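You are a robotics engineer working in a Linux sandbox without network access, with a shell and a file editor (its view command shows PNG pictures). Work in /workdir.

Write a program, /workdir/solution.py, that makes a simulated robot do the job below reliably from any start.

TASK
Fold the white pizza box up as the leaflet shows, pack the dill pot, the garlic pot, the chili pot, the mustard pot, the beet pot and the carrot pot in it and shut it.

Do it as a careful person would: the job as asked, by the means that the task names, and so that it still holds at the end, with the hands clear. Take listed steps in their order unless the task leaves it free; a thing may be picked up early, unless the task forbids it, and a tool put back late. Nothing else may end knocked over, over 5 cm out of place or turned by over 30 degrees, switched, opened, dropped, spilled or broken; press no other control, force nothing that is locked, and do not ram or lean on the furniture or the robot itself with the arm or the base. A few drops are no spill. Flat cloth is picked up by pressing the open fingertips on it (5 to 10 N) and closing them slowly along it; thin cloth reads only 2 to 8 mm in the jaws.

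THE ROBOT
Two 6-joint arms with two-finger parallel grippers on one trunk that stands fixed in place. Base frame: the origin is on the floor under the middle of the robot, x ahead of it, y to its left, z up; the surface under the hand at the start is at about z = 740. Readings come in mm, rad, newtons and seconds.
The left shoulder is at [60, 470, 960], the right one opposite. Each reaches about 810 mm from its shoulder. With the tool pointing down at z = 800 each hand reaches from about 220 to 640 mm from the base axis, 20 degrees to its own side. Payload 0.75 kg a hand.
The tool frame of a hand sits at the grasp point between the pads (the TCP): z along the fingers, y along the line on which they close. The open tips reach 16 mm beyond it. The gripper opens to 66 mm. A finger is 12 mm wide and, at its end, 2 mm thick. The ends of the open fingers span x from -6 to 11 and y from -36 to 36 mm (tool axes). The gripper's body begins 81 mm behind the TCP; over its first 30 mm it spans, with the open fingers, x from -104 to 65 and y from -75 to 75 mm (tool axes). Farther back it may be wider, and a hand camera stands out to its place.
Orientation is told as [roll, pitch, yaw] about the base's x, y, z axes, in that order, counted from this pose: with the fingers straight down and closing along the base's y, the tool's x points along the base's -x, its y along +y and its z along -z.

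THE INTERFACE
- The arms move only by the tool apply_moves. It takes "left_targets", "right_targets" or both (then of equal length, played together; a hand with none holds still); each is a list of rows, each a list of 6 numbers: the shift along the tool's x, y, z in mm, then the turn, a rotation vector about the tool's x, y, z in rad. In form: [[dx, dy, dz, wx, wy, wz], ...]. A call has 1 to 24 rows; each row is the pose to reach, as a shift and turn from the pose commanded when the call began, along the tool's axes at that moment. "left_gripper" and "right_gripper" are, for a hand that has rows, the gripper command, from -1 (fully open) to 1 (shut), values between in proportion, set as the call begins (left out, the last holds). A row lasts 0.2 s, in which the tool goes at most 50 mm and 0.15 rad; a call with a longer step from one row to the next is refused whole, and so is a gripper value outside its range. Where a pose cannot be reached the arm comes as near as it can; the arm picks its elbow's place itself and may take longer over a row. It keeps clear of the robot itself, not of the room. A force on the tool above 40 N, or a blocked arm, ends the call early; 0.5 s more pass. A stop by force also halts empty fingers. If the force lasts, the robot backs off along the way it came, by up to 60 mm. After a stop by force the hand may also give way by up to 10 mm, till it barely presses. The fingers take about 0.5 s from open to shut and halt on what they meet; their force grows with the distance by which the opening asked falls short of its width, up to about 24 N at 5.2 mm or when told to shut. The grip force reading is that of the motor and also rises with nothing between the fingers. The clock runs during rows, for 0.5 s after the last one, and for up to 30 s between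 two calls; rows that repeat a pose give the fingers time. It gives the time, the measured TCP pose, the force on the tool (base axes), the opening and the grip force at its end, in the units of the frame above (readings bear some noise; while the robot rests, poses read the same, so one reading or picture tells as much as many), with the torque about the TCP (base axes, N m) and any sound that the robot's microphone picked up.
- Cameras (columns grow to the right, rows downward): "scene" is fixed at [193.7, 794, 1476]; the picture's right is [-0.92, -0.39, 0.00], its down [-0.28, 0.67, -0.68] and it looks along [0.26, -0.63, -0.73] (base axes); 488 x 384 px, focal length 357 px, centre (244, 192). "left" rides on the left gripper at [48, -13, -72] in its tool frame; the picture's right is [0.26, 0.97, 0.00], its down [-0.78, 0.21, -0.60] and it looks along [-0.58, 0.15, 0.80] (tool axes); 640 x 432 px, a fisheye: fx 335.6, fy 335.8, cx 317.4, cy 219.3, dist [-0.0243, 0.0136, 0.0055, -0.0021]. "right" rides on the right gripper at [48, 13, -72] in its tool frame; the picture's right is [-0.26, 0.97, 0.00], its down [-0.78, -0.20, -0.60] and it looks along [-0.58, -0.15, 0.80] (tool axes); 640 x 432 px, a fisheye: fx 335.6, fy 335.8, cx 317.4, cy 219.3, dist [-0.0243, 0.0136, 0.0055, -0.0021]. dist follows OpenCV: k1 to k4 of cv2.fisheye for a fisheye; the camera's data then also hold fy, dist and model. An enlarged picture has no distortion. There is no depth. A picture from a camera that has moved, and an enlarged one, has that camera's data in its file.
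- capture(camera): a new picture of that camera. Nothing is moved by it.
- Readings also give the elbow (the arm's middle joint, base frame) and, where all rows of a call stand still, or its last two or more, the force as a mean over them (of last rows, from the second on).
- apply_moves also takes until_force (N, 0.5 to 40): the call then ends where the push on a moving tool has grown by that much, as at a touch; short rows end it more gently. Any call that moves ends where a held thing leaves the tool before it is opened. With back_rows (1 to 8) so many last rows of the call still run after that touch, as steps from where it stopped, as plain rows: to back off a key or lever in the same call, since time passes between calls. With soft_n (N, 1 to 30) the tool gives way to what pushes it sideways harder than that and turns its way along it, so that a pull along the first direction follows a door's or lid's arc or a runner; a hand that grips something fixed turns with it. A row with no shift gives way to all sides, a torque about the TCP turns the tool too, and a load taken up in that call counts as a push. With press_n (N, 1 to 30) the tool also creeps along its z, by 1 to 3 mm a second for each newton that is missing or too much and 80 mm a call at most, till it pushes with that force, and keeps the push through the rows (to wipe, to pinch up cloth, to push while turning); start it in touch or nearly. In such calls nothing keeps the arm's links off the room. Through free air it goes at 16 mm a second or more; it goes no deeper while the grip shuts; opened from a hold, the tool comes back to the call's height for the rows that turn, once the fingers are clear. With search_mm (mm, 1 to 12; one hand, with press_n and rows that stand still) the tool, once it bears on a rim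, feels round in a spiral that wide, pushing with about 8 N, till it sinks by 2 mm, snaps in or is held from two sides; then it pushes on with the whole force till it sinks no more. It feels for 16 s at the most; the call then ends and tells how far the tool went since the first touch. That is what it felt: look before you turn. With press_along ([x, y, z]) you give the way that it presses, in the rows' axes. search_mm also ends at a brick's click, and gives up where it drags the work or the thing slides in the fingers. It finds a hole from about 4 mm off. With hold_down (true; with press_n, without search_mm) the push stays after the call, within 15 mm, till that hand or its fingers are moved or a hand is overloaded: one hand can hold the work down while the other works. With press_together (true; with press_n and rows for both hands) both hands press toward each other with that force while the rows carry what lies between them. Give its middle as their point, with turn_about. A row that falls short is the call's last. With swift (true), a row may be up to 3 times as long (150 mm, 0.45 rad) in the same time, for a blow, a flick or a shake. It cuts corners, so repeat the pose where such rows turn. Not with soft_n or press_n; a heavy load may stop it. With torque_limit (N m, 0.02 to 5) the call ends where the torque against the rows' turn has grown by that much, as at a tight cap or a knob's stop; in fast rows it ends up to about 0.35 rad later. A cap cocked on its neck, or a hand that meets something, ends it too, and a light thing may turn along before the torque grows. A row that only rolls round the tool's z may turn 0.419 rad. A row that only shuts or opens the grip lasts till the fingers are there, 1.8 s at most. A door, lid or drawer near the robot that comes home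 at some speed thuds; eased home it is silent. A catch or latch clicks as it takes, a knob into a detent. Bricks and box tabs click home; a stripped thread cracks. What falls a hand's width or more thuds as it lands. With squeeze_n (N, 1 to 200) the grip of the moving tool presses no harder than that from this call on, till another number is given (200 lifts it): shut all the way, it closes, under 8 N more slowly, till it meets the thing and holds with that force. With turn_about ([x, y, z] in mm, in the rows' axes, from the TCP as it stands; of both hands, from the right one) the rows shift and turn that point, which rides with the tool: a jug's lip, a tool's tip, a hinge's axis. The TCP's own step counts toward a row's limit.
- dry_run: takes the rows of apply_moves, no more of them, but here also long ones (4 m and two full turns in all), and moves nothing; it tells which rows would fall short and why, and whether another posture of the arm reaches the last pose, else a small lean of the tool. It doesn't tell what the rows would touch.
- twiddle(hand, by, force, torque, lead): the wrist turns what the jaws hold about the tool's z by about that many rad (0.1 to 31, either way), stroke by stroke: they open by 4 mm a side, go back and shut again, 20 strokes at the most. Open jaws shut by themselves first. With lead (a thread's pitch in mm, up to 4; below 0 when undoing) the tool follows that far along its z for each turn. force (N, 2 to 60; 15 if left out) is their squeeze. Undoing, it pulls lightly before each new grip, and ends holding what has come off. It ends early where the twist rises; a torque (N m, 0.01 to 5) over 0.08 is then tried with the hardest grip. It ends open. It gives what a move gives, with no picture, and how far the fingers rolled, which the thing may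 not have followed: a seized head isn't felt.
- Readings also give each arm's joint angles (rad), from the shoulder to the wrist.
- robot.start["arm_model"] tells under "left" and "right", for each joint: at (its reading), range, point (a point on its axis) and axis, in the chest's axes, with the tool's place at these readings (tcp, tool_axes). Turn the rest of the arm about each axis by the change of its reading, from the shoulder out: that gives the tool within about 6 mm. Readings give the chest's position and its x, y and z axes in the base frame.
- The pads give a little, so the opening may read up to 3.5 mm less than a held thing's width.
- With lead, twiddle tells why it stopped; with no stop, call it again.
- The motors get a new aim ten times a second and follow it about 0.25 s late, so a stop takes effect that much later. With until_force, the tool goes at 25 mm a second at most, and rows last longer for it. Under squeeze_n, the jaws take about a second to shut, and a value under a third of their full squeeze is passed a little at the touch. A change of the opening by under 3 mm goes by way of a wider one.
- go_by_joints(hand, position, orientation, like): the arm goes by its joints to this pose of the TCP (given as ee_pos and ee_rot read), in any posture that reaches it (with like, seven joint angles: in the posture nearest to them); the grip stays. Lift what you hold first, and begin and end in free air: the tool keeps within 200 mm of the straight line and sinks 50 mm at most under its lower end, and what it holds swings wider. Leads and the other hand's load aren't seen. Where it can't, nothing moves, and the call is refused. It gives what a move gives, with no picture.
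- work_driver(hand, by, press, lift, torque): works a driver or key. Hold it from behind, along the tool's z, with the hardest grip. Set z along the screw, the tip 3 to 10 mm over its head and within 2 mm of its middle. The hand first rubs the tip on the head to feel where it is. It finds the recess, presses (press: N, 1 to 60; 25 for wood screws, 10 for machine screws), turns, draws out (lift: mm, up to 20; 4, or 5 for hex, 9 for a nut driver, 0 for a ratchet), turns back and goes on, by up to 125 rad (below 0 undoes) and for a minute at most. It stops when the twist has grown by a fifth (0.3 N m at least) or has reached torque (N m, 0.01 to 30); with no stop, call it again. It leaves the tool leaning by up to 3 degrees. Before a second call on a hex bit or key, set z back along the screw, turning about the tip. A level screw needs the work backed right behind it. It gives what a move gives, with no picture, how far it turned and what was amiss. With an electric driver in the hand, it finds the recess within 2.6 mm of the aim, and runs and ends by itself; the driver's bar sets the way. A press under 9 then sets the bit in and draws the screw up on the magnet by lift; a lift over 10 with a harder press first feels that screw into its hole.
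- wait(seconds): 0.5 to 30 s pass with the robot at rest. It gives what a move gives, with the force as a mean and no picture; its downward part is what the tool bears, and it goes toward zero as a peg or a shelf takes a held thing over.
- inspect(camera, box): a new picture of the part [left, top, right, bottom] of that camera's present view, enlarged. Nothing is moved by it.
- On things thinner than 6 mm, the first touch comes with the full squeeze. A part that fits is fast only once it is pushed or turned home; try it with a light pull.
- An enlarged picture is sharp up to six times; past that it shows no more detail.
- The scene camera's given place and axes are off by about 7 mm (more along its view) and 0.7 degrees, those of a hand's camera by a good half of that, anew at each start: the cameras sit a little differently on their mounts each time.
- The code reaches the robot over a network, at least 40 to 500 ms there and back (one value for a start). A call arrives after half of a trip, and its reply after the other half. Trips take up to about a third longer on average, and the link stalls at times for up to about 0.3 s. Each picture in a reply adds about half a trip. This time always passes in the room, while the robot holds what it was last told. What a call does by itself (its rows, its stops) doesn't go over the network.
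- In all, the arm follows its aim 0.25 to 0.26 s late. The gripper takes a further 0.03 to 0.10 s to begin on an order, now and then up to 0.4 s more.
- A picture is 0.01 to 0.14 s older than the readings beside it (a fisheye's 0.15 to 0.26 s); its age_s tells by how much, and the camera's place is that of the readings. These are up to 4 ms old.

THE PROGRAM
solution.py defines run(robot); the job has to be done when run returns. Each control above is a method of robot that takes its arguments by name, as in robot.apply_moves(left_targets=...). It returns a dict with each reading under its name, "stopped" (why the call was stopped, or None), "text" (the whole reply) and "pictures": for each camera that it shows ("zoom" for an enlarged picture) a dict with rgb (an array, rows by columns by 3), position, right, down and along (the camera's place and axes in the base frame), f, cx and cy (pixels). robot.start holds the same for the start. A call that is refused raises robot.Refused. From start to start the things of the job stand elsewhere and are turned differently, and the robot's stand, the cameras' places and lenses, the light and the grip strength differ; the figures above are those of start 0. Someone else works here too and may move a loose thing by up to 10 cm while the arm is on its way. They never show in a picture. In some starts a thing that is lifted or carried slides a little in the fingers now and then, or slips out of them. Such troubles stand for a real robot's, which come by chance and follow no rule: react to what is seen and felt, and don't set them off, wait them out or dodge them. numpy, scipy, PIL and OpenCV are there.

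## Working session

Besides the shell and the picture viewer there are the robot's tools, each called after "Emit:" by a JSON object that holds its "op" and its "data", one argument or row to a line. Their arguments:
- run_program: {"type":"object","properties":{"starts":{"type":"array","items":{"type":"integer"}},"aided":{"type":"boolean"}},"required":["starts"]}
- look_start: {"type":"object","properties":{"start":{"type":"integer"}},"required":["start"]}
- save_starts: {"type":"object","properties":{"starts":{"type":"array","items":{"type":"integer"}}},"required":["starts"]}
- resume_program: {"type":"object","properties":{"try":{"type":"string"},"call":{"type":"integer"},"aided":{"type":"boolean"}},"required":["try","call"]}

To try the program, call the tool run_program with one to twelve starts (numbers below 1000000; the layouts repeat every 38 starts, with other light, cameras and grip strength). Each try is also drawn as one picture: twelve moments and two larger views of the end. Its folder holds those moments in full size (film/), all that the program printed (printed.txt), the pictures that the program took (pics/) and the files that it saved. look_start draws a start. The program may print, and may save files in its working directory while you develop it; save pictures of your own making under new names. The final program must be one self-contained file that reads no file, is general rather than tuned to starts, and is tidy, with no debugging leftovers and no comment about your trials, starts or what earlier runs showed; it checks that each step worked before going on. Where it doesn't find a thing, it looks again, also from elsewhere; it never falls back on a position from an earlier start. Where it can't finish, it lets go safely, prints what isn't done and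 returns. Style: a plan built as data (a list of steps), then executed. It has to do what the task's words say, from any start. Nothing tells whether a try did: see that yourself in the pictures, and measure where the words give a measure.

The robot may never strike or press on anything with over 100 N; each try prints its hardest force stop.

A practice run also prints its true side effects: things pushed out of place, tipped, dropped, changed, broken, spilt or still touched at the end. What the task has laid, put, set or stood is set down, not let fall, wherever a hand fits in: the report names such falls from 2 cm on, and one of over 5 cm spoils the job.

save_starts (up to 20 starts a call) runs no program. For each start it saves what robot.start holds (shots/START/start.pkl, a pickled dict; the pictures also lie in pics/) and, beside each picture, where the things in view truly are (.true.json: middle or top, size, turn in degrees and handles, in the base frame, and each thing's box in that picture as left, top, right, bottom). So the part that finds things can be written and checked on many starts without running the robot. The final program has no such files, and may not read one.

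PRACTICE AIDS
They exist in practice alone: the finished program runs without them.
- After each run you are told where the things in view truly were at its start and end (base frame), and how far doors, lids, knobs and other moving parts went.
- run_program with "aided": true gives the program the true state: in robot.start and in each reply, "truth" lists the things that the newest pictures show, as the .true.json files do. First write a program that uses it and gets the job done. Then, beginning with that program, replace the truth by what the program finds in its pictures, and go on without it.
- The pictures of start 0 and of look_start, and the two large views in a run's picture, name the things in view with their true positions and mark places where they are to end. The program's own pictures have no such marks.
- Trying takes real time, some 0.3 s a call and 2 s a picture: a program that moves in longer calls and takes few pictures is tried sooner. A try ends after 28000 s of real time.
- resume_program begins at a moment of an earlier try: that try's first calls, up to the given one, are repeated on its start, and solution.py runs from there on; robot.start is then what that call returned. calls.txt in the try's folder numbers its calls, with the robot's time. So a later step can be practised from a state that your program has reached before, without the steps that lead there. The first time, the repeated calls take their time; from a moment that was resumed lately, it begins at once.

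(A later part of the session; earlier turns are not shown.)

View /tmp/a.png

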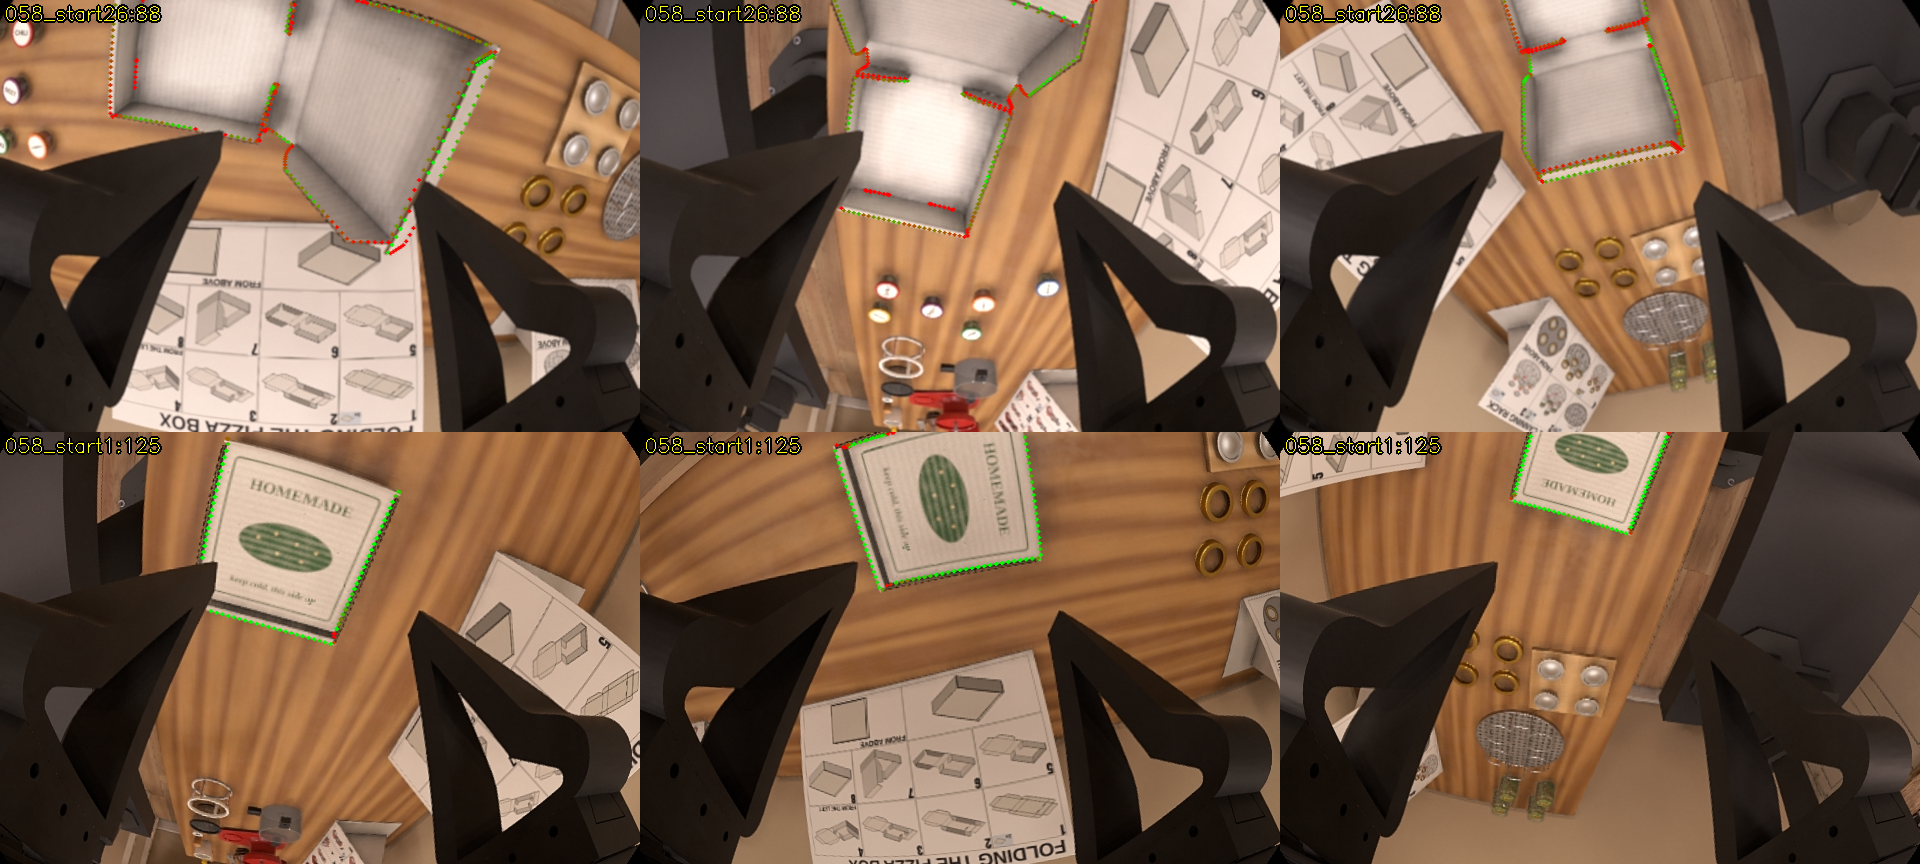

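```bash
cd /workdir; wc -l src/*.py; cat src/1_base.py src/2_box.py src/3_see.py
```

```text
  166 src/1_base.py
  127 src/2_box.py
   73 src/3_see.py
  287 src/3b_track.py
  312 src/4_arms.py
  676 src/5_fold.py
  200 src/6_pots.py
  121 src/7_plan.py
 1962 total
"""Fold a pizza box from its flat blank, pack the six pots in it and shut the lid.

Lengths are in mm. Angles are in degrees, except for joints and rotation vectors. The box frame lies in the middle of
the base, with X toward the right side wall, Y toward the lid and Z up from the table.
"""
from collections import namedtuple
from contextlib import suppress
from copy import copy
from itertools import product

import cv2
import numpy as np
from scipy import ndimage
from scipy.optimize import least_squares
from scipy.spatial import KDTree
from scipy.spatial.transform import Rotation


class Trouble(Exception):
    """Something did not go as planned; the step is tried again."""


# ---------------------------------------------------------------------------------------------------------- geometry

def vec(*v):
    return np.array(v, float)


def sin(deg):
    return np.sin(np.radians(deg))


def cos(deg):
    return np.cos(np.radians(deg))


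def norm(v):
    return np.linalg.norm(v, axis=-1)


def rot(v):
    return cv2.Rodrigues(np.asarray(v, float))[0]


def log_rot(R):
    return Rotation.from_matrix(R).as_rotvec()


def rot_x(deg):
    return rot([np.radians(deg), 0, 0])


def rot_y(deg):
    return rot([0, np.radians(deg), 0])


def rot_z(deg):
    return rot([0, 0, np.radians(deg)])


def level(deg):
    """Unit vector in the x-y plane."""
    return vec(cos(deg), sin(deg), 0)


def rising(deg):
    """Unit vector in the x-z plane."""
    return vec(cos(deg), 0, sin(deg))


def distance_to(things, points):
    """How far each point lies from the nearest of the things, seen from above."""
    return KDTree(things[:, :2]).query(points[:, :2])[0]


def bearing(v):
    return np.degrees(np.arctan2(v[1], v[0]))


UP = vec(0, 0, 1)
TABLE = 740.0

# --------------------------------------------------------------------------------------------------------- the robot

SHOULDER = {'left': vec(60, 470, 960), 'right': vec(60, -470, 960)}
UPPER_ARM, FOREARM, HAND, ELBOW_OFFSET = 305.94, 300.0, 199.7, 0.1974
JOINT_LOW = vec(-3.05, -1.815, 0.035, -3.05, -1.83, -3.05)
JOINT_HIGH = vec(3.05, 1.2217, 3.106, 3.05, 2.199, 3.05)
STIFFNESS = vec(65, 250, 200, 90, 120, 10)  # N m / rad
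POINTING_DOWN = np.diag([-1.0, 1, -1])
TIP = vec(4.3, 0, 16.3)  # between the fingertips, in the tool frame
CAMERA_AT = vec(48.4, -12.9, -72.2)
CAMERA_AXES = np.array([[.2565, .9665, 0], [-.7758, .2059, -.5965], [-.5765, .153, .8026]]).T
MOUNT = {'left': (CAMERA_AT, CAMERA_AXES),
         'right': (CAMERA_AT * [1, -1, 1], np.diag([1, -1, 1]) @ CAMERA_AXES @ np.diag([-1, 1, 1]))}
HULL = np.array([(x, s * y, z) for s in (1, -1) for x, y, z in
                 ((-130, 30, -120), (65, 25, -72), (20, 75, -81), (-20, 75, -81), (0, 35, -200))], float)
FINGER_BALLS = np.array([(4, 2, 9, 8), (5, 7, -16, 12), (5, 12, -48, 20)], float)
HAND_BALLS = np.array([(0, 52, -96, 26), (0, -52, -96, 26), (0, 0, -100, 35), (52, 0, -78, 24), (-60, 0, -108, 34),
                       (-105, 0, -118, 32), (0, 0, -150, 42), (0, 0, -200, 45)], float)


def tool(heading, tilt=0, spin=0):
    """Tool axes with the fingers down, then tilted toward `heading`, where the camera also looks."""
    return rot_z(heading) @ rot_y(-tilt) @ POINTING_DOWN @ rot_z(spin)


def forward(side, q):
    """Tool position and axes, and a point on each joint's axis and that axis."""
    s = -1 if side == 'left' else 1
    a = rot([0, 0, s * q[0]])
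    b = a @ rot([0, q[1], 0])
    c = b @ rot([0, q[2], 0])
    d = c @ rot([0, 0, s * q[3]])
    e = d @ rot([0, q[4], 0])
    f = e @ rot([0, 0, s * q[5]])
    shoulder = SHOULDER[side]
    elbow = shoulder + b @ rising(90 - np.degrees(ELBOW_OFFSET)) * UPPER_ARM
    wrist = elbow + c[:, 2] * FOREARM
    return (wrist + f[:, 2] * HAND, f, [shoulder, shoulder, elbow, wrist, wrist, wrist],
            [s * a[:, 2], a[:, 1], b[:, 1], s * c[:, 2], d[:, 1], s * e[:, 2]])


def inverse(side, p, R):
    """Joint angles for a tool pose, or None out of reach."""
    s = -1 if side == 'left' else 1
    w = p - R[:, 2] * HAND - SHOULDER[side]
    d = norm(w)
    if not 60 < d < UPPER_ARM + FOREARM - 1:
        return None
    turn, lean = np.arctan2(w[1], w[0]), np.arctan2(np.hypot(w[0], w[1]), w[2])
    upper = lean - np.arccos((UPPER_ARM ** 2 + d * d - FOREARM ** 2) / (2 * UPPER_ARM * d)) - ELBOW_OFFSET
    fore = lean + np.arccos((FOREARM ** 2 + d * d - UPPER_ARM ** 2) / (2 * FOREARM * d))
    m = (rot([0, 0, turn]) @ rot([0, fore, 0])).T @ R
    return vec(s * turn, upper, fore - upper, s * np.arctan2(m[1, 2], m[0, 2]), np.arccos(np.clip(m[2, 2], -1, 1)),
               s * np.arctan2(m[2, 1], -m[2, 0]))


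def room(side, p, R):
    """How freely an arm takes a pose: 1 or more is free, below 0 is impossible."""
    reach = (UPPER_ARM + FOREARM - 4 - norm(p - R[:, 2] * HAND - SHOULDER[side])) / 30
    q = inverse(side, p, R) if reach > 0 else None
    if q is None:
        return min(reach, 0) - .1
    hull = p + HULL @ R.T
    trunk = np.maximum(hull[:, 0] - 180, hull[:, 2] - 900).min()
    return min(reach, trunk / 15, min((q - JOINT_LOW).min(), (JOINT_HIGH - q).min(), q[4] - .15) / .15)


def strain(side, q, push, across=0):
    """How far the joints have to be aimed beyond their place for a fingertip to exert a force."""
    p, R, points, axes = forward(side, q)
    return (np.cross(p + R @ (TIP + [0, across, 0]) - np.array(points), push) * axes).sum(1) / 1000 / STIFFNESS


def balls(side, p, R, width=0):
    """The fingers, hand and forearm as spheres (x, y, z, radius)."""
    elbow, wrist = forward(side, inverse(side, p, R))[2][2:4]
    finger = FINGER_BALLS + [0, width / 2, 0, 0]
    hand = np.r_[finger, finger * [1, -1, 1, 1], HAND_BALLS]
    return np.r_[np.c_[p + hand[:, :3] @ R.T, hand[:, 3]], np.c_[np.linspace(wrist, elbow, 6), np.full(6, 42)]]


def gap(a, b):
    return (norm(a[:, None, :3] - b[None, :, :3]) - a[:, None, 3] - b[None, :, 3]).min()


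# ----------------------------------------------------------------------------------------------------------- the box

# A panel hangs on its parent by a hinge through `hinge`; `facing` points across it. All is given for the flat blank.
Panel = namedtuple('Panel', 'parent hinge facing corners')
CARD = 3.0


def both_halves(*corners):
    return list(corners) + [(-x, y) for x, y in corners[::-1]]


def blank_panels():
    panels = {
        'base': Panel(None, (0, 0), 0, both_halves((86.5, -91.7), (86.5, 91.6))),
        'front wall': Panel('base', (0, -91.7), -90, both_halves((87.7, -139.6), (87.7, -91.7))),
        'wall top': Panel('front wall', (0, -139.6), -90, both_halves((85.5, -146.4), (85.5, -139.6))),
        'inner wall': Panel('wall top', (0, -146.4), -90, both_halves((80.7, -191.5), (83.6, -146.4))),
        'back wall': Panel('base', (0, 91.6), 90, both_halves((86, 91.6), (86, 140.1))),
        'lid': Panel('back wall', (0, 140.1), 90, both_halves((82.3, 140.1), (82.3, 310.4))),
        'lid flap': Panel('lid', (0, 310.4), 90, both_halves((78.2, 310.4), (65.5, 353.3)))}
    for side, m in (('left', -1), ('right', 1)):
        for name, parent, hinge, facing, corners in (
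                ('side', 'base', (86.5, 0), 90 - 90 * m, ((86.5, -88.2), (134.35, -88.2), (134.35, 88.2), (86.5, 88.2))),
                ('front ear', f'{side} side', (110, -88.2), -90,
                 ((89, -147.3), (122.5, -147.3), (132.45, -127), (132.45, -88.2), (89, -88.2))),
                ('back ear', f'{side} side', (110, 88.2), 90,
                 ((89, 88.2), (132.45, 88.2), (132.45, 124), (122.5, 144.4), (89, 144.4))),
                ('lid wing', 'lid', (82.3, 240), 90 - 90 * m,
                 ((82.3, 146.3), (90, 148), (98, 153.2), (106, 162), (114, 174.3), (121.8, 190), (121.8, 291.3),
                  (82.3, 306.5)))):
            panels[f'{side} {name}'] = Panel(parent, (m * hinge[0], hinge[1]), facing, [(m * x, y) for x, y in corners[::m]])
    return panels


PANELS = blank_panels()
HINGES = tuple(PANELS)[1:]
SIDES = {'left side': -1, 'right side': 1}
FRONT = ('front wall', 'wall top', 'inner wall')
COVER = ('back wall', 'lid')


def inside(corners, xy):
    """How far points lie within a convex polygon whose corners run anticlockwise."""
    corners = np.array(corners)
    along = np.roll(corners, -1, 0) - corners
    inward = along[:, ::-1] * [-1, 1] / norm(along)[:, None]
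    return (xy @ inward.T - (corners * inward).sum(1)).min(-1)


def spread_over(corners, step, margin=0):
    """Points spread over a panel of the flat blank."""
    low, high = np.min(corners, 0) + margin, np.max(corners, 0) - margin
    xy = np.array(list(product(*(np.linspace(a, b, int(abs(b - a) / step) + 2) for a, b in zip(low, high)))))
    xy = xy[inside(corners, xy) > margin - .1]
    return np.c_[xy, np.full(len(xy), CARD / 2)]


CLOUD = {name: spread_over(panel.corners, 17) for name, panel in PANELS.items()}


class Box:
    """The box's pose on the table and the angles of its hinges."""

    def __init__(self, centre, yaw, angle=()):
        self.centre, self.yaw = centre, yaw
        self.angle = dict.fromkeys(HINGES, 0.0) | dict(angle)

    def bent(self, names, angles):
        """The same box with other angles at some hinges."""
        return Box(self.centre, self.yaw, self.angle | dict(zip(names, angles)))

    def axes(self):
        return rot_z(self.yaw)

    def at(self, x, y, z=0):
        return self.centre + self.axes() @ vec(x, y, z)

    def local(self, p):
        return (p - self.centre) @ self.axes()

    def total(self, *names):
        return sum(self.angle[name] for name in names)

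    def frames(self):
        """For each panel, the turn and shift that take it from the flat blank to its place."""
        frames = {'base': (self.axes(), self.centre)}
        for name in HINGES:
            parent, hinge, facing, _ = PANELS[name]
            R, p = frames[parent]
            turn, hinge = rot(level(facing - 90) * np.radians(self.angle[name])), vec(*hinge, CARD / 2)
            frames[name] = R @ turn, p + R @ (hinge - turn @ hinge)
        return frames

    def balls(self, names=HINGES):
        """Panels as small spheres (x, y, z, radius)."""
        frames = self.frames()
        points = np.concatenate([CLOUD[name] @ frames[name][0].T + frames[name][1] for name in names])
        return np.c_[points, np.full(len(points), 3)]


def blank_slabs():
    """The panels, tabs and slots as convex slabs: their panels, their bounding planes and points along their rims."""
    slabs = [(name, panel.corners, True) for name, panel in PANELS.items()]
    for (name, x0, x1, y0, y1), m in product((('inner wall', 32, 63.5, -194.5, -190), ('base', 29.3, 65.8, -86.4, -82)),
                                             (1, -1)):
        slabs.append((name, [(m * x, y) for x, y in ((x0, y0), (x1, y0), (x1, y1), (x0, y1))[::m]], name != 'base'))
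    planes, rims = [], []
    for k, (name, corners, white) in enumerate(slabs):
        joined = [panel.corners for other, panel in PANELS.items() if name == panel.parent or other == PANELS[name].parent]
        own = [(*UP, CARD + .1 * (not white), white), (*-UP, 0, white)]
        corners = np.c_[corners, np.zeros(len(corners))]
        for a, b in zip(corners, np.roll(corners, -1, 0)):
            outward, n = np.cross(b - a, UP) / norm(b - a), int(norm(b - a) / 7) + 1
            own.append((*outward, outward @ a, any(inside(other, ((a + b) / 2 + outward)[:2]) > 0 for other in joined)))
            rims += [(k, *(a + (b - a) * (i + .5) / n + z * UP), *outward) for i in range(n) for z in (0, CARD)]
        planes.append((own + own)[:10])
    return [slab[0] for slab in slabs], np.array(planes), np.array(rims)


def hangs_on(name, hinge):
    return name == hinge or name != 'base' and hangs_on(PANELS[name].parent, hinge)


# A plane is (normal, offset, whether white); a rim point is (slab, point, outward direction).
SLABS, PLANES, RIMS = blank_slabs()
CARRIED = np.array([[hangs_on(name, hinge) for hinge in HINGES] for name in SLABS])

# ---------------------------------------------------------------------------------------------------------- pictures

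class Picture:
    """A picture with its camera's lens and pose."""

    def __init__(self, data):
        self.rgb = data['rgb']
        self.p = np.array(data['position'], float)
        u, _, v = np.linalg.svd(np.c_[data['right'], data['down'], data['along']])
        self.R = u @ v
        self.f = vec(data['f'], data.get('fy', data['f']))
        self.c = vec(data['cx'], data['cy']) - .5
        self.dist = data['dist'] if data.get('model') == 'fisheye' else None
        self.joints = None
        soft = cv2.GaussianBlur(self.rgb.astype('f4'), (0, 0), .7)
        red, blue, bright = soft[..., 0], soft[..., 2], soft.max(2)
        pale = (blue > .6 * red) & (bright > 90)
        white = np.percentile(blue[pale], 80) if pale.sum() > 200 else 180.0
        dark = cv2.morphologyEx((bright < .42 * white).astype('u1'), cv2.MORPH_OPEN, np.ones((7, 7)))
        self.dark = cv2.dilate(dark, np.ones((7, 7))).astype('f4')  # where the robot hides the scene
        hidden = np.where(self.dark, np.nan, 0).astype('f4')
        self.card = hidden + np.maximum(blue - .35 * red, 0) / white  # high on white card, low on wood and cut edges
        self.neutral = hidden + np.clip((blue / (red + 5) - .5) / .2, 0, 1)

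    def project(self, points, p=None, R=None):
        x = (points - (self.p if p is None else p)) @ (self.R if R is None else R)
        if self.dist is None:
            return self.c + self.f * x[..., :2] / np.maximum(x[..., 2:], 1)
        r = np.hypot(x[..., 0], x[..., 1]) + 1e-9
        t = np.arctan2(r, x[..., 2])
        return self.c + self.f * x[..., :2] * (t * np.polyval([*self.dist[::-1], 1], t * t) / r)[..., None]


def sample(image, uv, fill=0):
    if not uv.size:
        return np.zeros(uv.shape[:-1] + image.shape[2:])
    flat = np.asarray(uv, 'f4').reshape(len(uv), -1, 2)
    out = cv2.remap(image.astype('f4', copy=False), flat[..., 0], flat[..., 1], cv2.INTER_LINEAR, borderValue=fill)
    return out.reshape(uv.shape[:-1] + image.shape[2:])


# The outlines of the open fingertips in the left camera, about their usual pixels.
FINGERTIPS = [(vec(213, 141), np.array([[-48.1, -7.1], [1.7, -15.6], [-1.7, 15.6], [-20.7, 52.9]]), 1),
              (vec(419.5, 191), np.array([[44.7, 11.1], [6.3, -13.0], [-6.3, 13.0], [1.0, 52.4]]), -1)]


def find_fingertips(pic, side):
    bright = cv2.GaussianBlur(pic.rgb.astype('f4').max(2), (0, 0), .7)
    contrast = np.log(bright + 20)

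    def mirrored(uv):
        return uv if side == 'left' else uv * [-1, 1] + [2 * pic.c[0], 0]

    tips = []
    for usual, shape, turn in FINGERTIPS:
        points = np.concatenate([a + np.outer(np.linspace(.12, .88, 12), b - a) for a, b in zip(shape, shape[1:])])
        along = np.diff(shape, axis=0)
        outward = np.repeat(turn * along[:, ::-1] * [1, -1] / norm(along)[:, None], 12, axis=0)
        grid = usual + np.mgrid[-28:29, -28:29].reshape(2, -1, 1).transpose(1, 2, 0)
        outside, inside = (sample(contrast, mirrored(grid + points + k * outward)) for k in (2, -2))
        tip = grid[np.minimum(outside - inside, .7).mean(1).argmax(), 0]
        steps = np.arange(-5, 5.1, .5)
        for spread in (2, .8, .8):
            profile = sample(bright, mirrored((tip + points)[:, None] + outward[:, None] * steps[:, None]))
            rise = np.maximum(profile[:, 2:] - profile[:, :-2], 0) ** 2
            offset = rise @ steps[1:-1] / (rise.sum(1) + 1e-6)
            weight = np.minimum(rise.max(1) / 300, 1) / (1 + (offset / spread) ** 2)
            tip = tip + np.linalg.solve(outward.T @ (outward * weight[:, None]) + 1e-3 * np.eye(2),
                                        outward.T @ (weight * offset))
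        tips.append(mirrored(tip))
    return np.array(tips)
```

```bash
cd /workdir; cat src/3b_track.py
```

```text
# ------------------------------------------------------------------------------------------------------ seeing the box

# Points at which white card should end in a picture, and the directions across the edge, in space and in pixels.
Outline = namedtuple('Outline', 'slab point across uv step weight')


def outline(box, pic):
    frames = box.frames()
    R, p = (np.array([frames[name][i] for name in SLABS]) for i in (0, 1))
    eye = np.einsum('sj,sjk->sk', pic.p - p, R)
    slab, point, outward = RIMS[:, 0].astype(int), RIMS[:, 1:4], RIMS[:, 4:]
    sight = eye[slab] - point
    above, beside = eye[slab, 2] - CARD / 2, (sight * outward).sum(1)
    near = (above > 0) == (point[:, 2] > 0)
    weight = np.hypot(above, beside)
    across = (abs(above)[:, None] * outward - np.outer(beside * np.sign(above), UP)) / weight[:, None]
    weight /= norm(sight)
    point = np.einsum('njk,nk->nj', R[slab], point) + p[slab]
    uv = pic.project(point)
    use = (near | (beside > 0)) & (sample(pic.dark, uv, 1) < .3)
    slab, point, across, uv, weight, near = (a[use] for a in (slab, point, across, uv, weight, near))
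    across = np.einsum('njk,nk->nj', R[slab], across)

    # Cast a ray on either side of each point, to see what the picture should show there.
    margin = across * norm(point - pic.p)[:, None] / 200
    rays = (np.r_[point - margin, point + margin] - pic.p).astype('f4')
    height = PLANES[..., 3] - np.einsum('skj,sj->sk', PLANES[..., :3], eye) + 1e-6
    normals = (np.einsum('sij,skj->ski', R, PLANES[..., :3]) / height[..., None]).astype('f4')
    nearness, behind = normals @ rays.T, np.float32(2 ** 30) * (height > 0)[..., None]
    entering = nearness + behind
    enter, leave = entering.min(1), (nearness + (behind - 2 ** 30)).max(1)
    enter *= enter > np.maximum(leave, 0)
    first, hit = enter.argmax(0), enter.max(0) > 0
    plane = entering[first, :, np.arange(len(rays))].argmin(1)
    white, own = (hit * PLANES[first, plane, 4]).reshape(2, -1), (hit & (first == np.tile(slab, 2))).reshape(2, -1)
    sign = (white[0] - white[1]) * np.where(near, own.any(0), own[0] & (abs(PLANES[first, plane, 2])[:len(slab)] < .5))
    slab, point, across, uv, weight = (a[sign != 0] for a in (slab, point, across * sign[:, None], uv, weight))
    return Outline(slab, point, across, uv, pic.project(point + across) - uv, weight)


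def measure(pic, edges, reach):
    """How far each edge lies from where it is expected (mm), and how plainly it shows (0 to 1)."""
    scale = norm(edges.step)
    offset, strength = find_card_edges(pic, edges.uv, edges.step / scale[:, None], reach)
    return offset / scale, strength


def find_card_edges(pic, uv, outward, reach):
    steps = np.arange(-reach - 2, reach + 2.1, .5)
    card = sample(pic.card, uv[:, None] + outward[:, None] * steps[:, None], np.nan)
    drop = np.nan_to_num(card[:, :-4] - card[:, 4:])
    before, mid, after = drop[:, :-2], drop[:, 1:-1], drop[:, 2:]
    contrast = np.nan_to_num(mid / (card[:, :-6] + card[:, 6:] + .1))
    strength = np.clip((contrast - .1) / .25, 0, 1) * ((mid >= before) & (mid > after) & (before > 0) & (after > 0))
    at = np.arange(len(uv)), (strength / (1 + (steps[3:-3] / reach) ** 2)).argmax(1)
    offset = steps[3:-3][at[1]] + .25 * (before[at] - after[at]) / np.minimum(before[at] - 2 * mid[at] + after[at], -1e-6)
    return np.clip(offset, -reach, reach), strength[at]


def agreement(box, pics, tolerance=2.5):
    """How many more of the expected edges show in the pictures than by chance, and how many are expected."""
    found = expected = 0
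    for pic in pics:
        edges = outline(box, pic)
        offset, strength = measure(pic, edges, 5)
        found += edges.weight @ (strength / (1 + (offset / tolerance) ** 4))
        expected += edges.weight.sum()
    return found - .35 * expected, expected


def search_pose(box, pics, reach, turn, step=4, without=()):
    """The box shifted and turned to where its outline fits best."""
    shifts = np.arange(-reach, reach + 1, step)
    shifts = np.array(list(product(shifts, shifts, [0])), 'f4')
    turns = np.arange(-turn, turn + .1, step * .6)
    score = -1e-5 * ((shifts ** 2).sum(1) + 9 * turns[:, None] ** 2)
    for pic in pics:
        edges = outline(box, pic)
        use = np.flatnonzero(~CARRIED[edges.slab][:, [HINGES.index(name) for name in without]].any(1))[::2]
        for k, angle in enumerate(turns):
            points = (edges.point[use] - box.centre) @ rot_z(angle).T + box.centre
            margin = pic.project(points + step * edges.across[use] @ rot_z(angle).T) - pic.project(points)
            uv = pic.project(points + shifts[:, None])
            drop = sample(pic.neutral, uv - margin, np.nan) - sample(pic.neutral, uv + margin, np.nan)
            score[k] += np.nan_to_num(drop - .2) @ edges.weight[use]
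    k, i = np.unravel_index(score.argmax(), score.shape)
    return Box(box.centre + shifts[i], box.yaw + turns[k], box.angle)


# Two hinges that fold together are searched as one: how much of their total falls to the first.
PAIRS = {'inner wall': ('wall top', (0, 100, 140, 180), (0, 6, 15, 82)),
         'lid': ('back wall', (0, 14, 57, 106, 150, 181), (0, 16, 42, 51, 80, 88))}


def search_hinge(box, pics, name):
    """The box with the angle at this hinge that fits best, and by how much that beats any far different angle."""
    if name in PAIRS:
        first, totals, shares = PAIRS[name]
        angles = np.r_[box.total(first, name), np.arange(-2, 184, 1 if name == 'lid' else 3)]
        boxes = [box.bent((first, name), (share, a - share)) for a, share in zip(angles, np.interp(angles, totals, shares))]
    else:
        angles = np.r_[box.angle[name], np.arange(-3, 108, 3)]
        boxes = [box.bent([name], [a]) for a in angles]
    boxes[0] = box
    unlikely = abs(angles - angles[0]) / 40 + np.clip(.7 * angles[0] - angles, 0, 30) / 3  # a crease stays bent
    score = np.array([agreement(other, pics)[0] for other in boxes]) - unlikely
    best = score.argmax()
    return boxes[best], score[best] - score[abs(angles - angles[best]) > 25].max()


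def leeway(box, moved):
    """How far the box may be from what is known of it: its shift (x, y, z), its turn and each hinge's angle."""
    return vec(50, 50, 1.5, 20, *(20 if name in moved and name != 'wall top' else .3 if R[2, 2] > .99 else 3.5
                                  for name, (R, _) in list(box.frames().items())[1:]))


def sensitivity(box, edges, pivot):
    """How each edge moves with each of these, when the box turns about `pivot`."""
    frames = [(*frame, PANELS[name]) for name, frame in box.frames().items()][1:]
    axes = np.array([UP] + [R @ level(panel.facing - 90) for R, _, panel in frames])
    pivots = np.array([pivot] + [R @ vec(*panel.hinge, CARD / 2) + p for R, p, panel in frames])
    turning = np.radians(np.cross(edges.point[:, None] - pivots, edges.across[:, None]) * axes).sum(2)
    turning[:, 1:] *= CARRIED[edges.slab]
    return np.c_[edges.across, turning]


def doubt_left(box, pics, moved, pivot):
    """How uncertain the place of `pivot` and the hinges that moved would be after pictures from these poses."""
    known = np.diag(leeway(box, moved) ** -2)
    for pic in pics:
        edges = outline(box, pic)
        J = sensitivity(box, edges, pivot)
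        known += J.T * edges.weight * np.minimum(norm(edges.step), 1.4) ** 2 / 3 @ J
    doubt = np.sqrt(np.diag(np.linalg.inv(known)))
    return doubt[:2].max() + 2 * doubt[3] + sum(doubt[4 + HINGES.index(name)] for name in moved) / 6


def refine(box, prior, pics, moved, pivot, reaches=(9, 6, 4, 3)):
    """Fit the pose and the angles to the edges nearby. Returns the box and how uncertain the place of `pivot` is."""
    start, x, spread = box, vec(0, 0, 0, 0, *box.angle.values()), leeway(box, moved)
    usual = vec(0, 0, 0, 0, *((box if name in moved else prior).angle[name] for name in HINGES))
    for reach in reaches:
        rows = []
        for pic in pics:
            edges = outline(box, pic)
            offset, strength = measure(pic, edges, reach)
            rows.append(np.c_[sensitivity(box, edges, pivot), offset, strength * edges.weight])
        rows, change = np.concatenate(rows), np.zeros(len(x))
        J, offset, weight = rows[:, :-2], rows[:, -2], rows[:, -1]
        for scale in (reach / 2, reach / 3, reach / 4, reach / 4):
            weighted = J.T * weight / (1 + ((offset - J @ change) / scale) ** 2) / 1.2 ** 2
            covariance = np.linalg.inv(weighted @ J + np.diag(spread ** -2))
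            change = covariance @ (weighted @ offset + (usual - x) / spread ** 2)
        x += change
        box = Box(pivot + rot_z(x[3]) @ (start.centre - pivot) + x[:3], start.yaw + x[3], zip(HINGES, x[4:]))
    box.centre[2] = prior.centre[2]
    return box, np.sqrt(np.diag(covariance)[:2].max())


def track(box, pics, moved, pivot):
    """The box as pictures show it, and how sure that is: 1 or more is certain, under 0.5 is a mere guess."""
    span = (40, 9.6) if len(pics) < 3 else (108, 25.2, 6)
    starts = [search_pose(box, pics, *span, without=without) for without in dict.fromkeys([(), moved])]
    if moved and moved[0] != 'back wall' and box.total(*moved) < 60:
        starts += [search_pose(box.bent(moved[-1:], [angle]), pics, *span) for angle in (48, 74)]
    options = []
    for k, start in enumerate(starts):
        if all(norm(start.centre - other.centre) > 5 for other in starts[:k]):
            guess = refine(start, box, pics, moved, pivot, (9, 5))[0].bent(moved, [box.angle[name] for name in moved])
            margins = []
            for name in moved:
                if name not in ('wall top', 'back wall'):
                    guess, margin = search_hinge(guess, pics, name)
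                    margins.append(margin)
            guess, doubt = refine(guess, box, pics, moved, pivot)
            options.append((*agreement(guess, pics), guess, doubt, margins))
    found, expected, guess, doubt, margins = max(options, key=lambda option: option[0])
    margins += [(found - other[0]) / 2 for other in options if norm(other[2].centre - guess.centre) > 6]
    track.info = found, expected, doubt, margins
    return guess, min(found / (.27 * expected + 3), 1 / doubt, .5 + min(margins, default=9) / 8)


def fit_flat(pic, box):
    """Match the flat blank with the camera's pose left free: points of the blank, their pixels and normals; or None."""
    box, pic = search_pose(box, [pic], 60, 10.8, 6), copy(pic)
    for reach in (16, 12, 8, 5, 3, 3):
        edges = outline(box, pic)
        offset, strength = measure(pic, edges, reach)
        scale = norm(edges.step)
        J, change = np.c_[edges.across, np.cross(edges.point - box.centre, edges.across)] * scale[:, None], np.zeros(6)
        for _ in range(4):
            miss = offset * scale - J @ change
            weighted = J.T * strength / (max(.5, reach / 5) ** 2 + miss ** 2)
            change = np.linalg.solve(weighted @ J + np.diag([.001] * 3 + [400] * 3), weighted @ (offset * scale))
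        back = rot(-change[3:])
        pic.p, pic.R = box.centre + back @ (pic.p - box.centre - change[:3]), back @ pic.R
    found = strength > .5
    fit_flat.info = (found & (abs(miss) < 1)).sum(), len(found)
    if (found & (abs(miss) < 1)).sum() < .55 * len(found) + 10:
        return None
    return box.local(edges.point[found]), (edges.uv + edges.step * offset[:, None])[found], (edges.step / scale[:, None])[found]


def find_blank(pic):
    """The flat blank, wherever it lies within the arms' reach; or None."""
    box = search_pose(Box(vec(430, 190, TABLE), 0), [pic], 200, 60, 10)
    return search_pose(box, [pic], 18, 7.2, 6) if fit_flat(pic, box) else None


# ---------------------------------------------------------------------------------------- seeing the pots and the table

# Each pot's rim against its label, from palest to deepest, as logarithms: red over green, green over blue, and red.
POTS = {'dill pot': ((-.1, .4, -.6), (-.47, .35, -1.15)), 'garlic pot': ((0, -.15, -.6), (-.3, -.43, -1.13)),
        'chili pot': ((.68, .06, -.3), (1.25, .15, -.22)), 'mustard pot': ((.2, .57, -.1), (.22, 1.2, -.06)),
        'beet pot': ((.38, -.12, -.5), (.62, -.45, -.72)), 'carrot pot': ((.48, .38, -.12), (.65, 1, -.08))}
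POT_RADIUS, POT_HEIGHT, LABEL_RADIUS = 21, 25, 17


def table_grid(step, z):
    """Points over the table; rows run along x and columns along y."""
    x, y = np.mgrid[190:800:step, -440:760:step]
    return np.dstack([x, y, np.full(x.shape, z)]).astype(float)


def find_pots(pic, box):
    """The pots whose lids a picture shows from above: a white label within a coloured rim."""
    rgb = np.where(pic.dark[..., None], np.nan, pic.rgb).astype('f4')
    pale = rgb.min(2)
    grid = table_grid(2, TABLE + POT_HEIGHT)
    spokes = np.array([level(a) for a in range(0, 360, 15)])
    flat = np.pad(np.log(sample(pale, pic.project(grid), np.nan) + 25), 10, constant_values=np.nan)
    score = np.zeros(grid.shape[:2])
    for spoke in spokes:
        inner, outer = (flat[i:, j:][:len(grid), :grid.shape[1]] for r in (7, 10) for i, j, _ in [np.rint(10 + r * spoke).astype(int)])
        score += np.nan_to_num(np.clip(inner - outer, -.4, .4)) / len(spokes)
    near = norm((grid - pic.p)[..., :2]) < 1.3 * (pic.p[2] - grid[..., 2])
    seen = {}
    find_pots.info = []
    for top in grid[(score > .17) & (score == ndimage.maximum_filter(score, 9)) & near]:
        top = top + CARD * UP * in_box(box, top)
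        radii = np.arange(11, 23, .5)
        for spread in (3, 1.5, 1):
            profile = sample(pale, pic.project(top + spokes[:, None] * radii[:, None]), np.nan)
            drop = np.nan_to_num((profile[:, :-4] - profile[:, 4:]) / (np.nanmax(profile) + 1))
            offset = radii[2:-2][(drop / (1 + ((radii[2:-2] - LABEL_RADIUS) / 4) ** 2)).argmax(1)] - LABEL_RADIUS
            shown = np.isfinite(profile[:, 8:]).all(1)
            weight = shown * (drop.max(1) > .1) / (1 + (offset / spread) ** 2)
            top = top + np.linalg.solve(spokes.T * weight @ spokes + .1 * np.eye(3), spokes.T @ (weight * offset))
        on_rim = shown & (drop.max(1) > .1) & (abs(offset) < 1.6)
        if on_rim.sum() < max(14, .85 * shown.sum()):
            continue
        label, rim = (np.nanmedian(sample(rgb, pic.project(top + r * spokes[on_rim])), 0) for r in (13.5, 19.2))
        red, green, blue = np.log((rim + 1) / (label + 1))
        colour = vec(red - green, green - blue, red)
        miss, name = min((norm(colour - np.linspace(*shades)).min(), name) for name, shades in POTS.items())
        find_pots.info.append((top, colour, miss, on_rim.sum()))
        if miss < .33 and miss - on_rim.sum() / 50 < seen.get(name, (1,))[0]:
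            seen[name] = miss - on_rim.sum() / 50, vec(*top[:2], box.centre[2] + CARD * in_box(box, top))
    return {name: p for name, (_, p) in seen.items()}


def see_table(pic):
    """For each point of a grid over the table: 1 for bare wood, -1 for anything else, 0 if the picture does not tell."""
    grid = table_grid(4, TABLE)
    uv = pic.project(grid)
    shown = (sample(pic.dark, uv, 1) < .1) & (norm((grid - pic.p)[..., :2]) < 1.3 * (pic.p[2] - TABLE))
    hue = np.diff(np.log(sample(cv2.blur(pic.rgb, (3, 3)), uv) + 8))
    odd = norm(hue - np.median(hue[shown & (hue.sum(2) < -.45)], 0)) > .2
    return grid, shown * (1 - 2 * ndimage.binary_opening(odd & shown, np.ones((2, 2))))


def free_run(pic, box):
    """The y up to which the table is bare beyond the end of the flat blank."""
    grid, seen = see_table(pic)
    things = grid[(seen < 0) & (abs(grid[..., 0] - 435) < 105) & (grid[..., 1] > 420)]
    return things[distance_to(box.balls(), things) > 22, 1].min(initial=700) - 8


def bare_spots(pics, known):
    """Spots in front of the robot that pictures show to be well clear of everything but the `known` points."""
    grids, seen = zip(*map(see_table, pics))
    grid, bare, shown = grids[0], np.max(seen, 0) > 0, np.any(seen, 0)
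    things = grid[shown & ~bare]
    things = things[distance_to(known, things) > 45]
    spots = np.array(list(product(range(345, 556, 15), range(-205, 120, 15), [TABLE])))
    return spots[(distance_to(things, spots) > 58) & (distance_to(grid[~shown], spots) > 10)]
```

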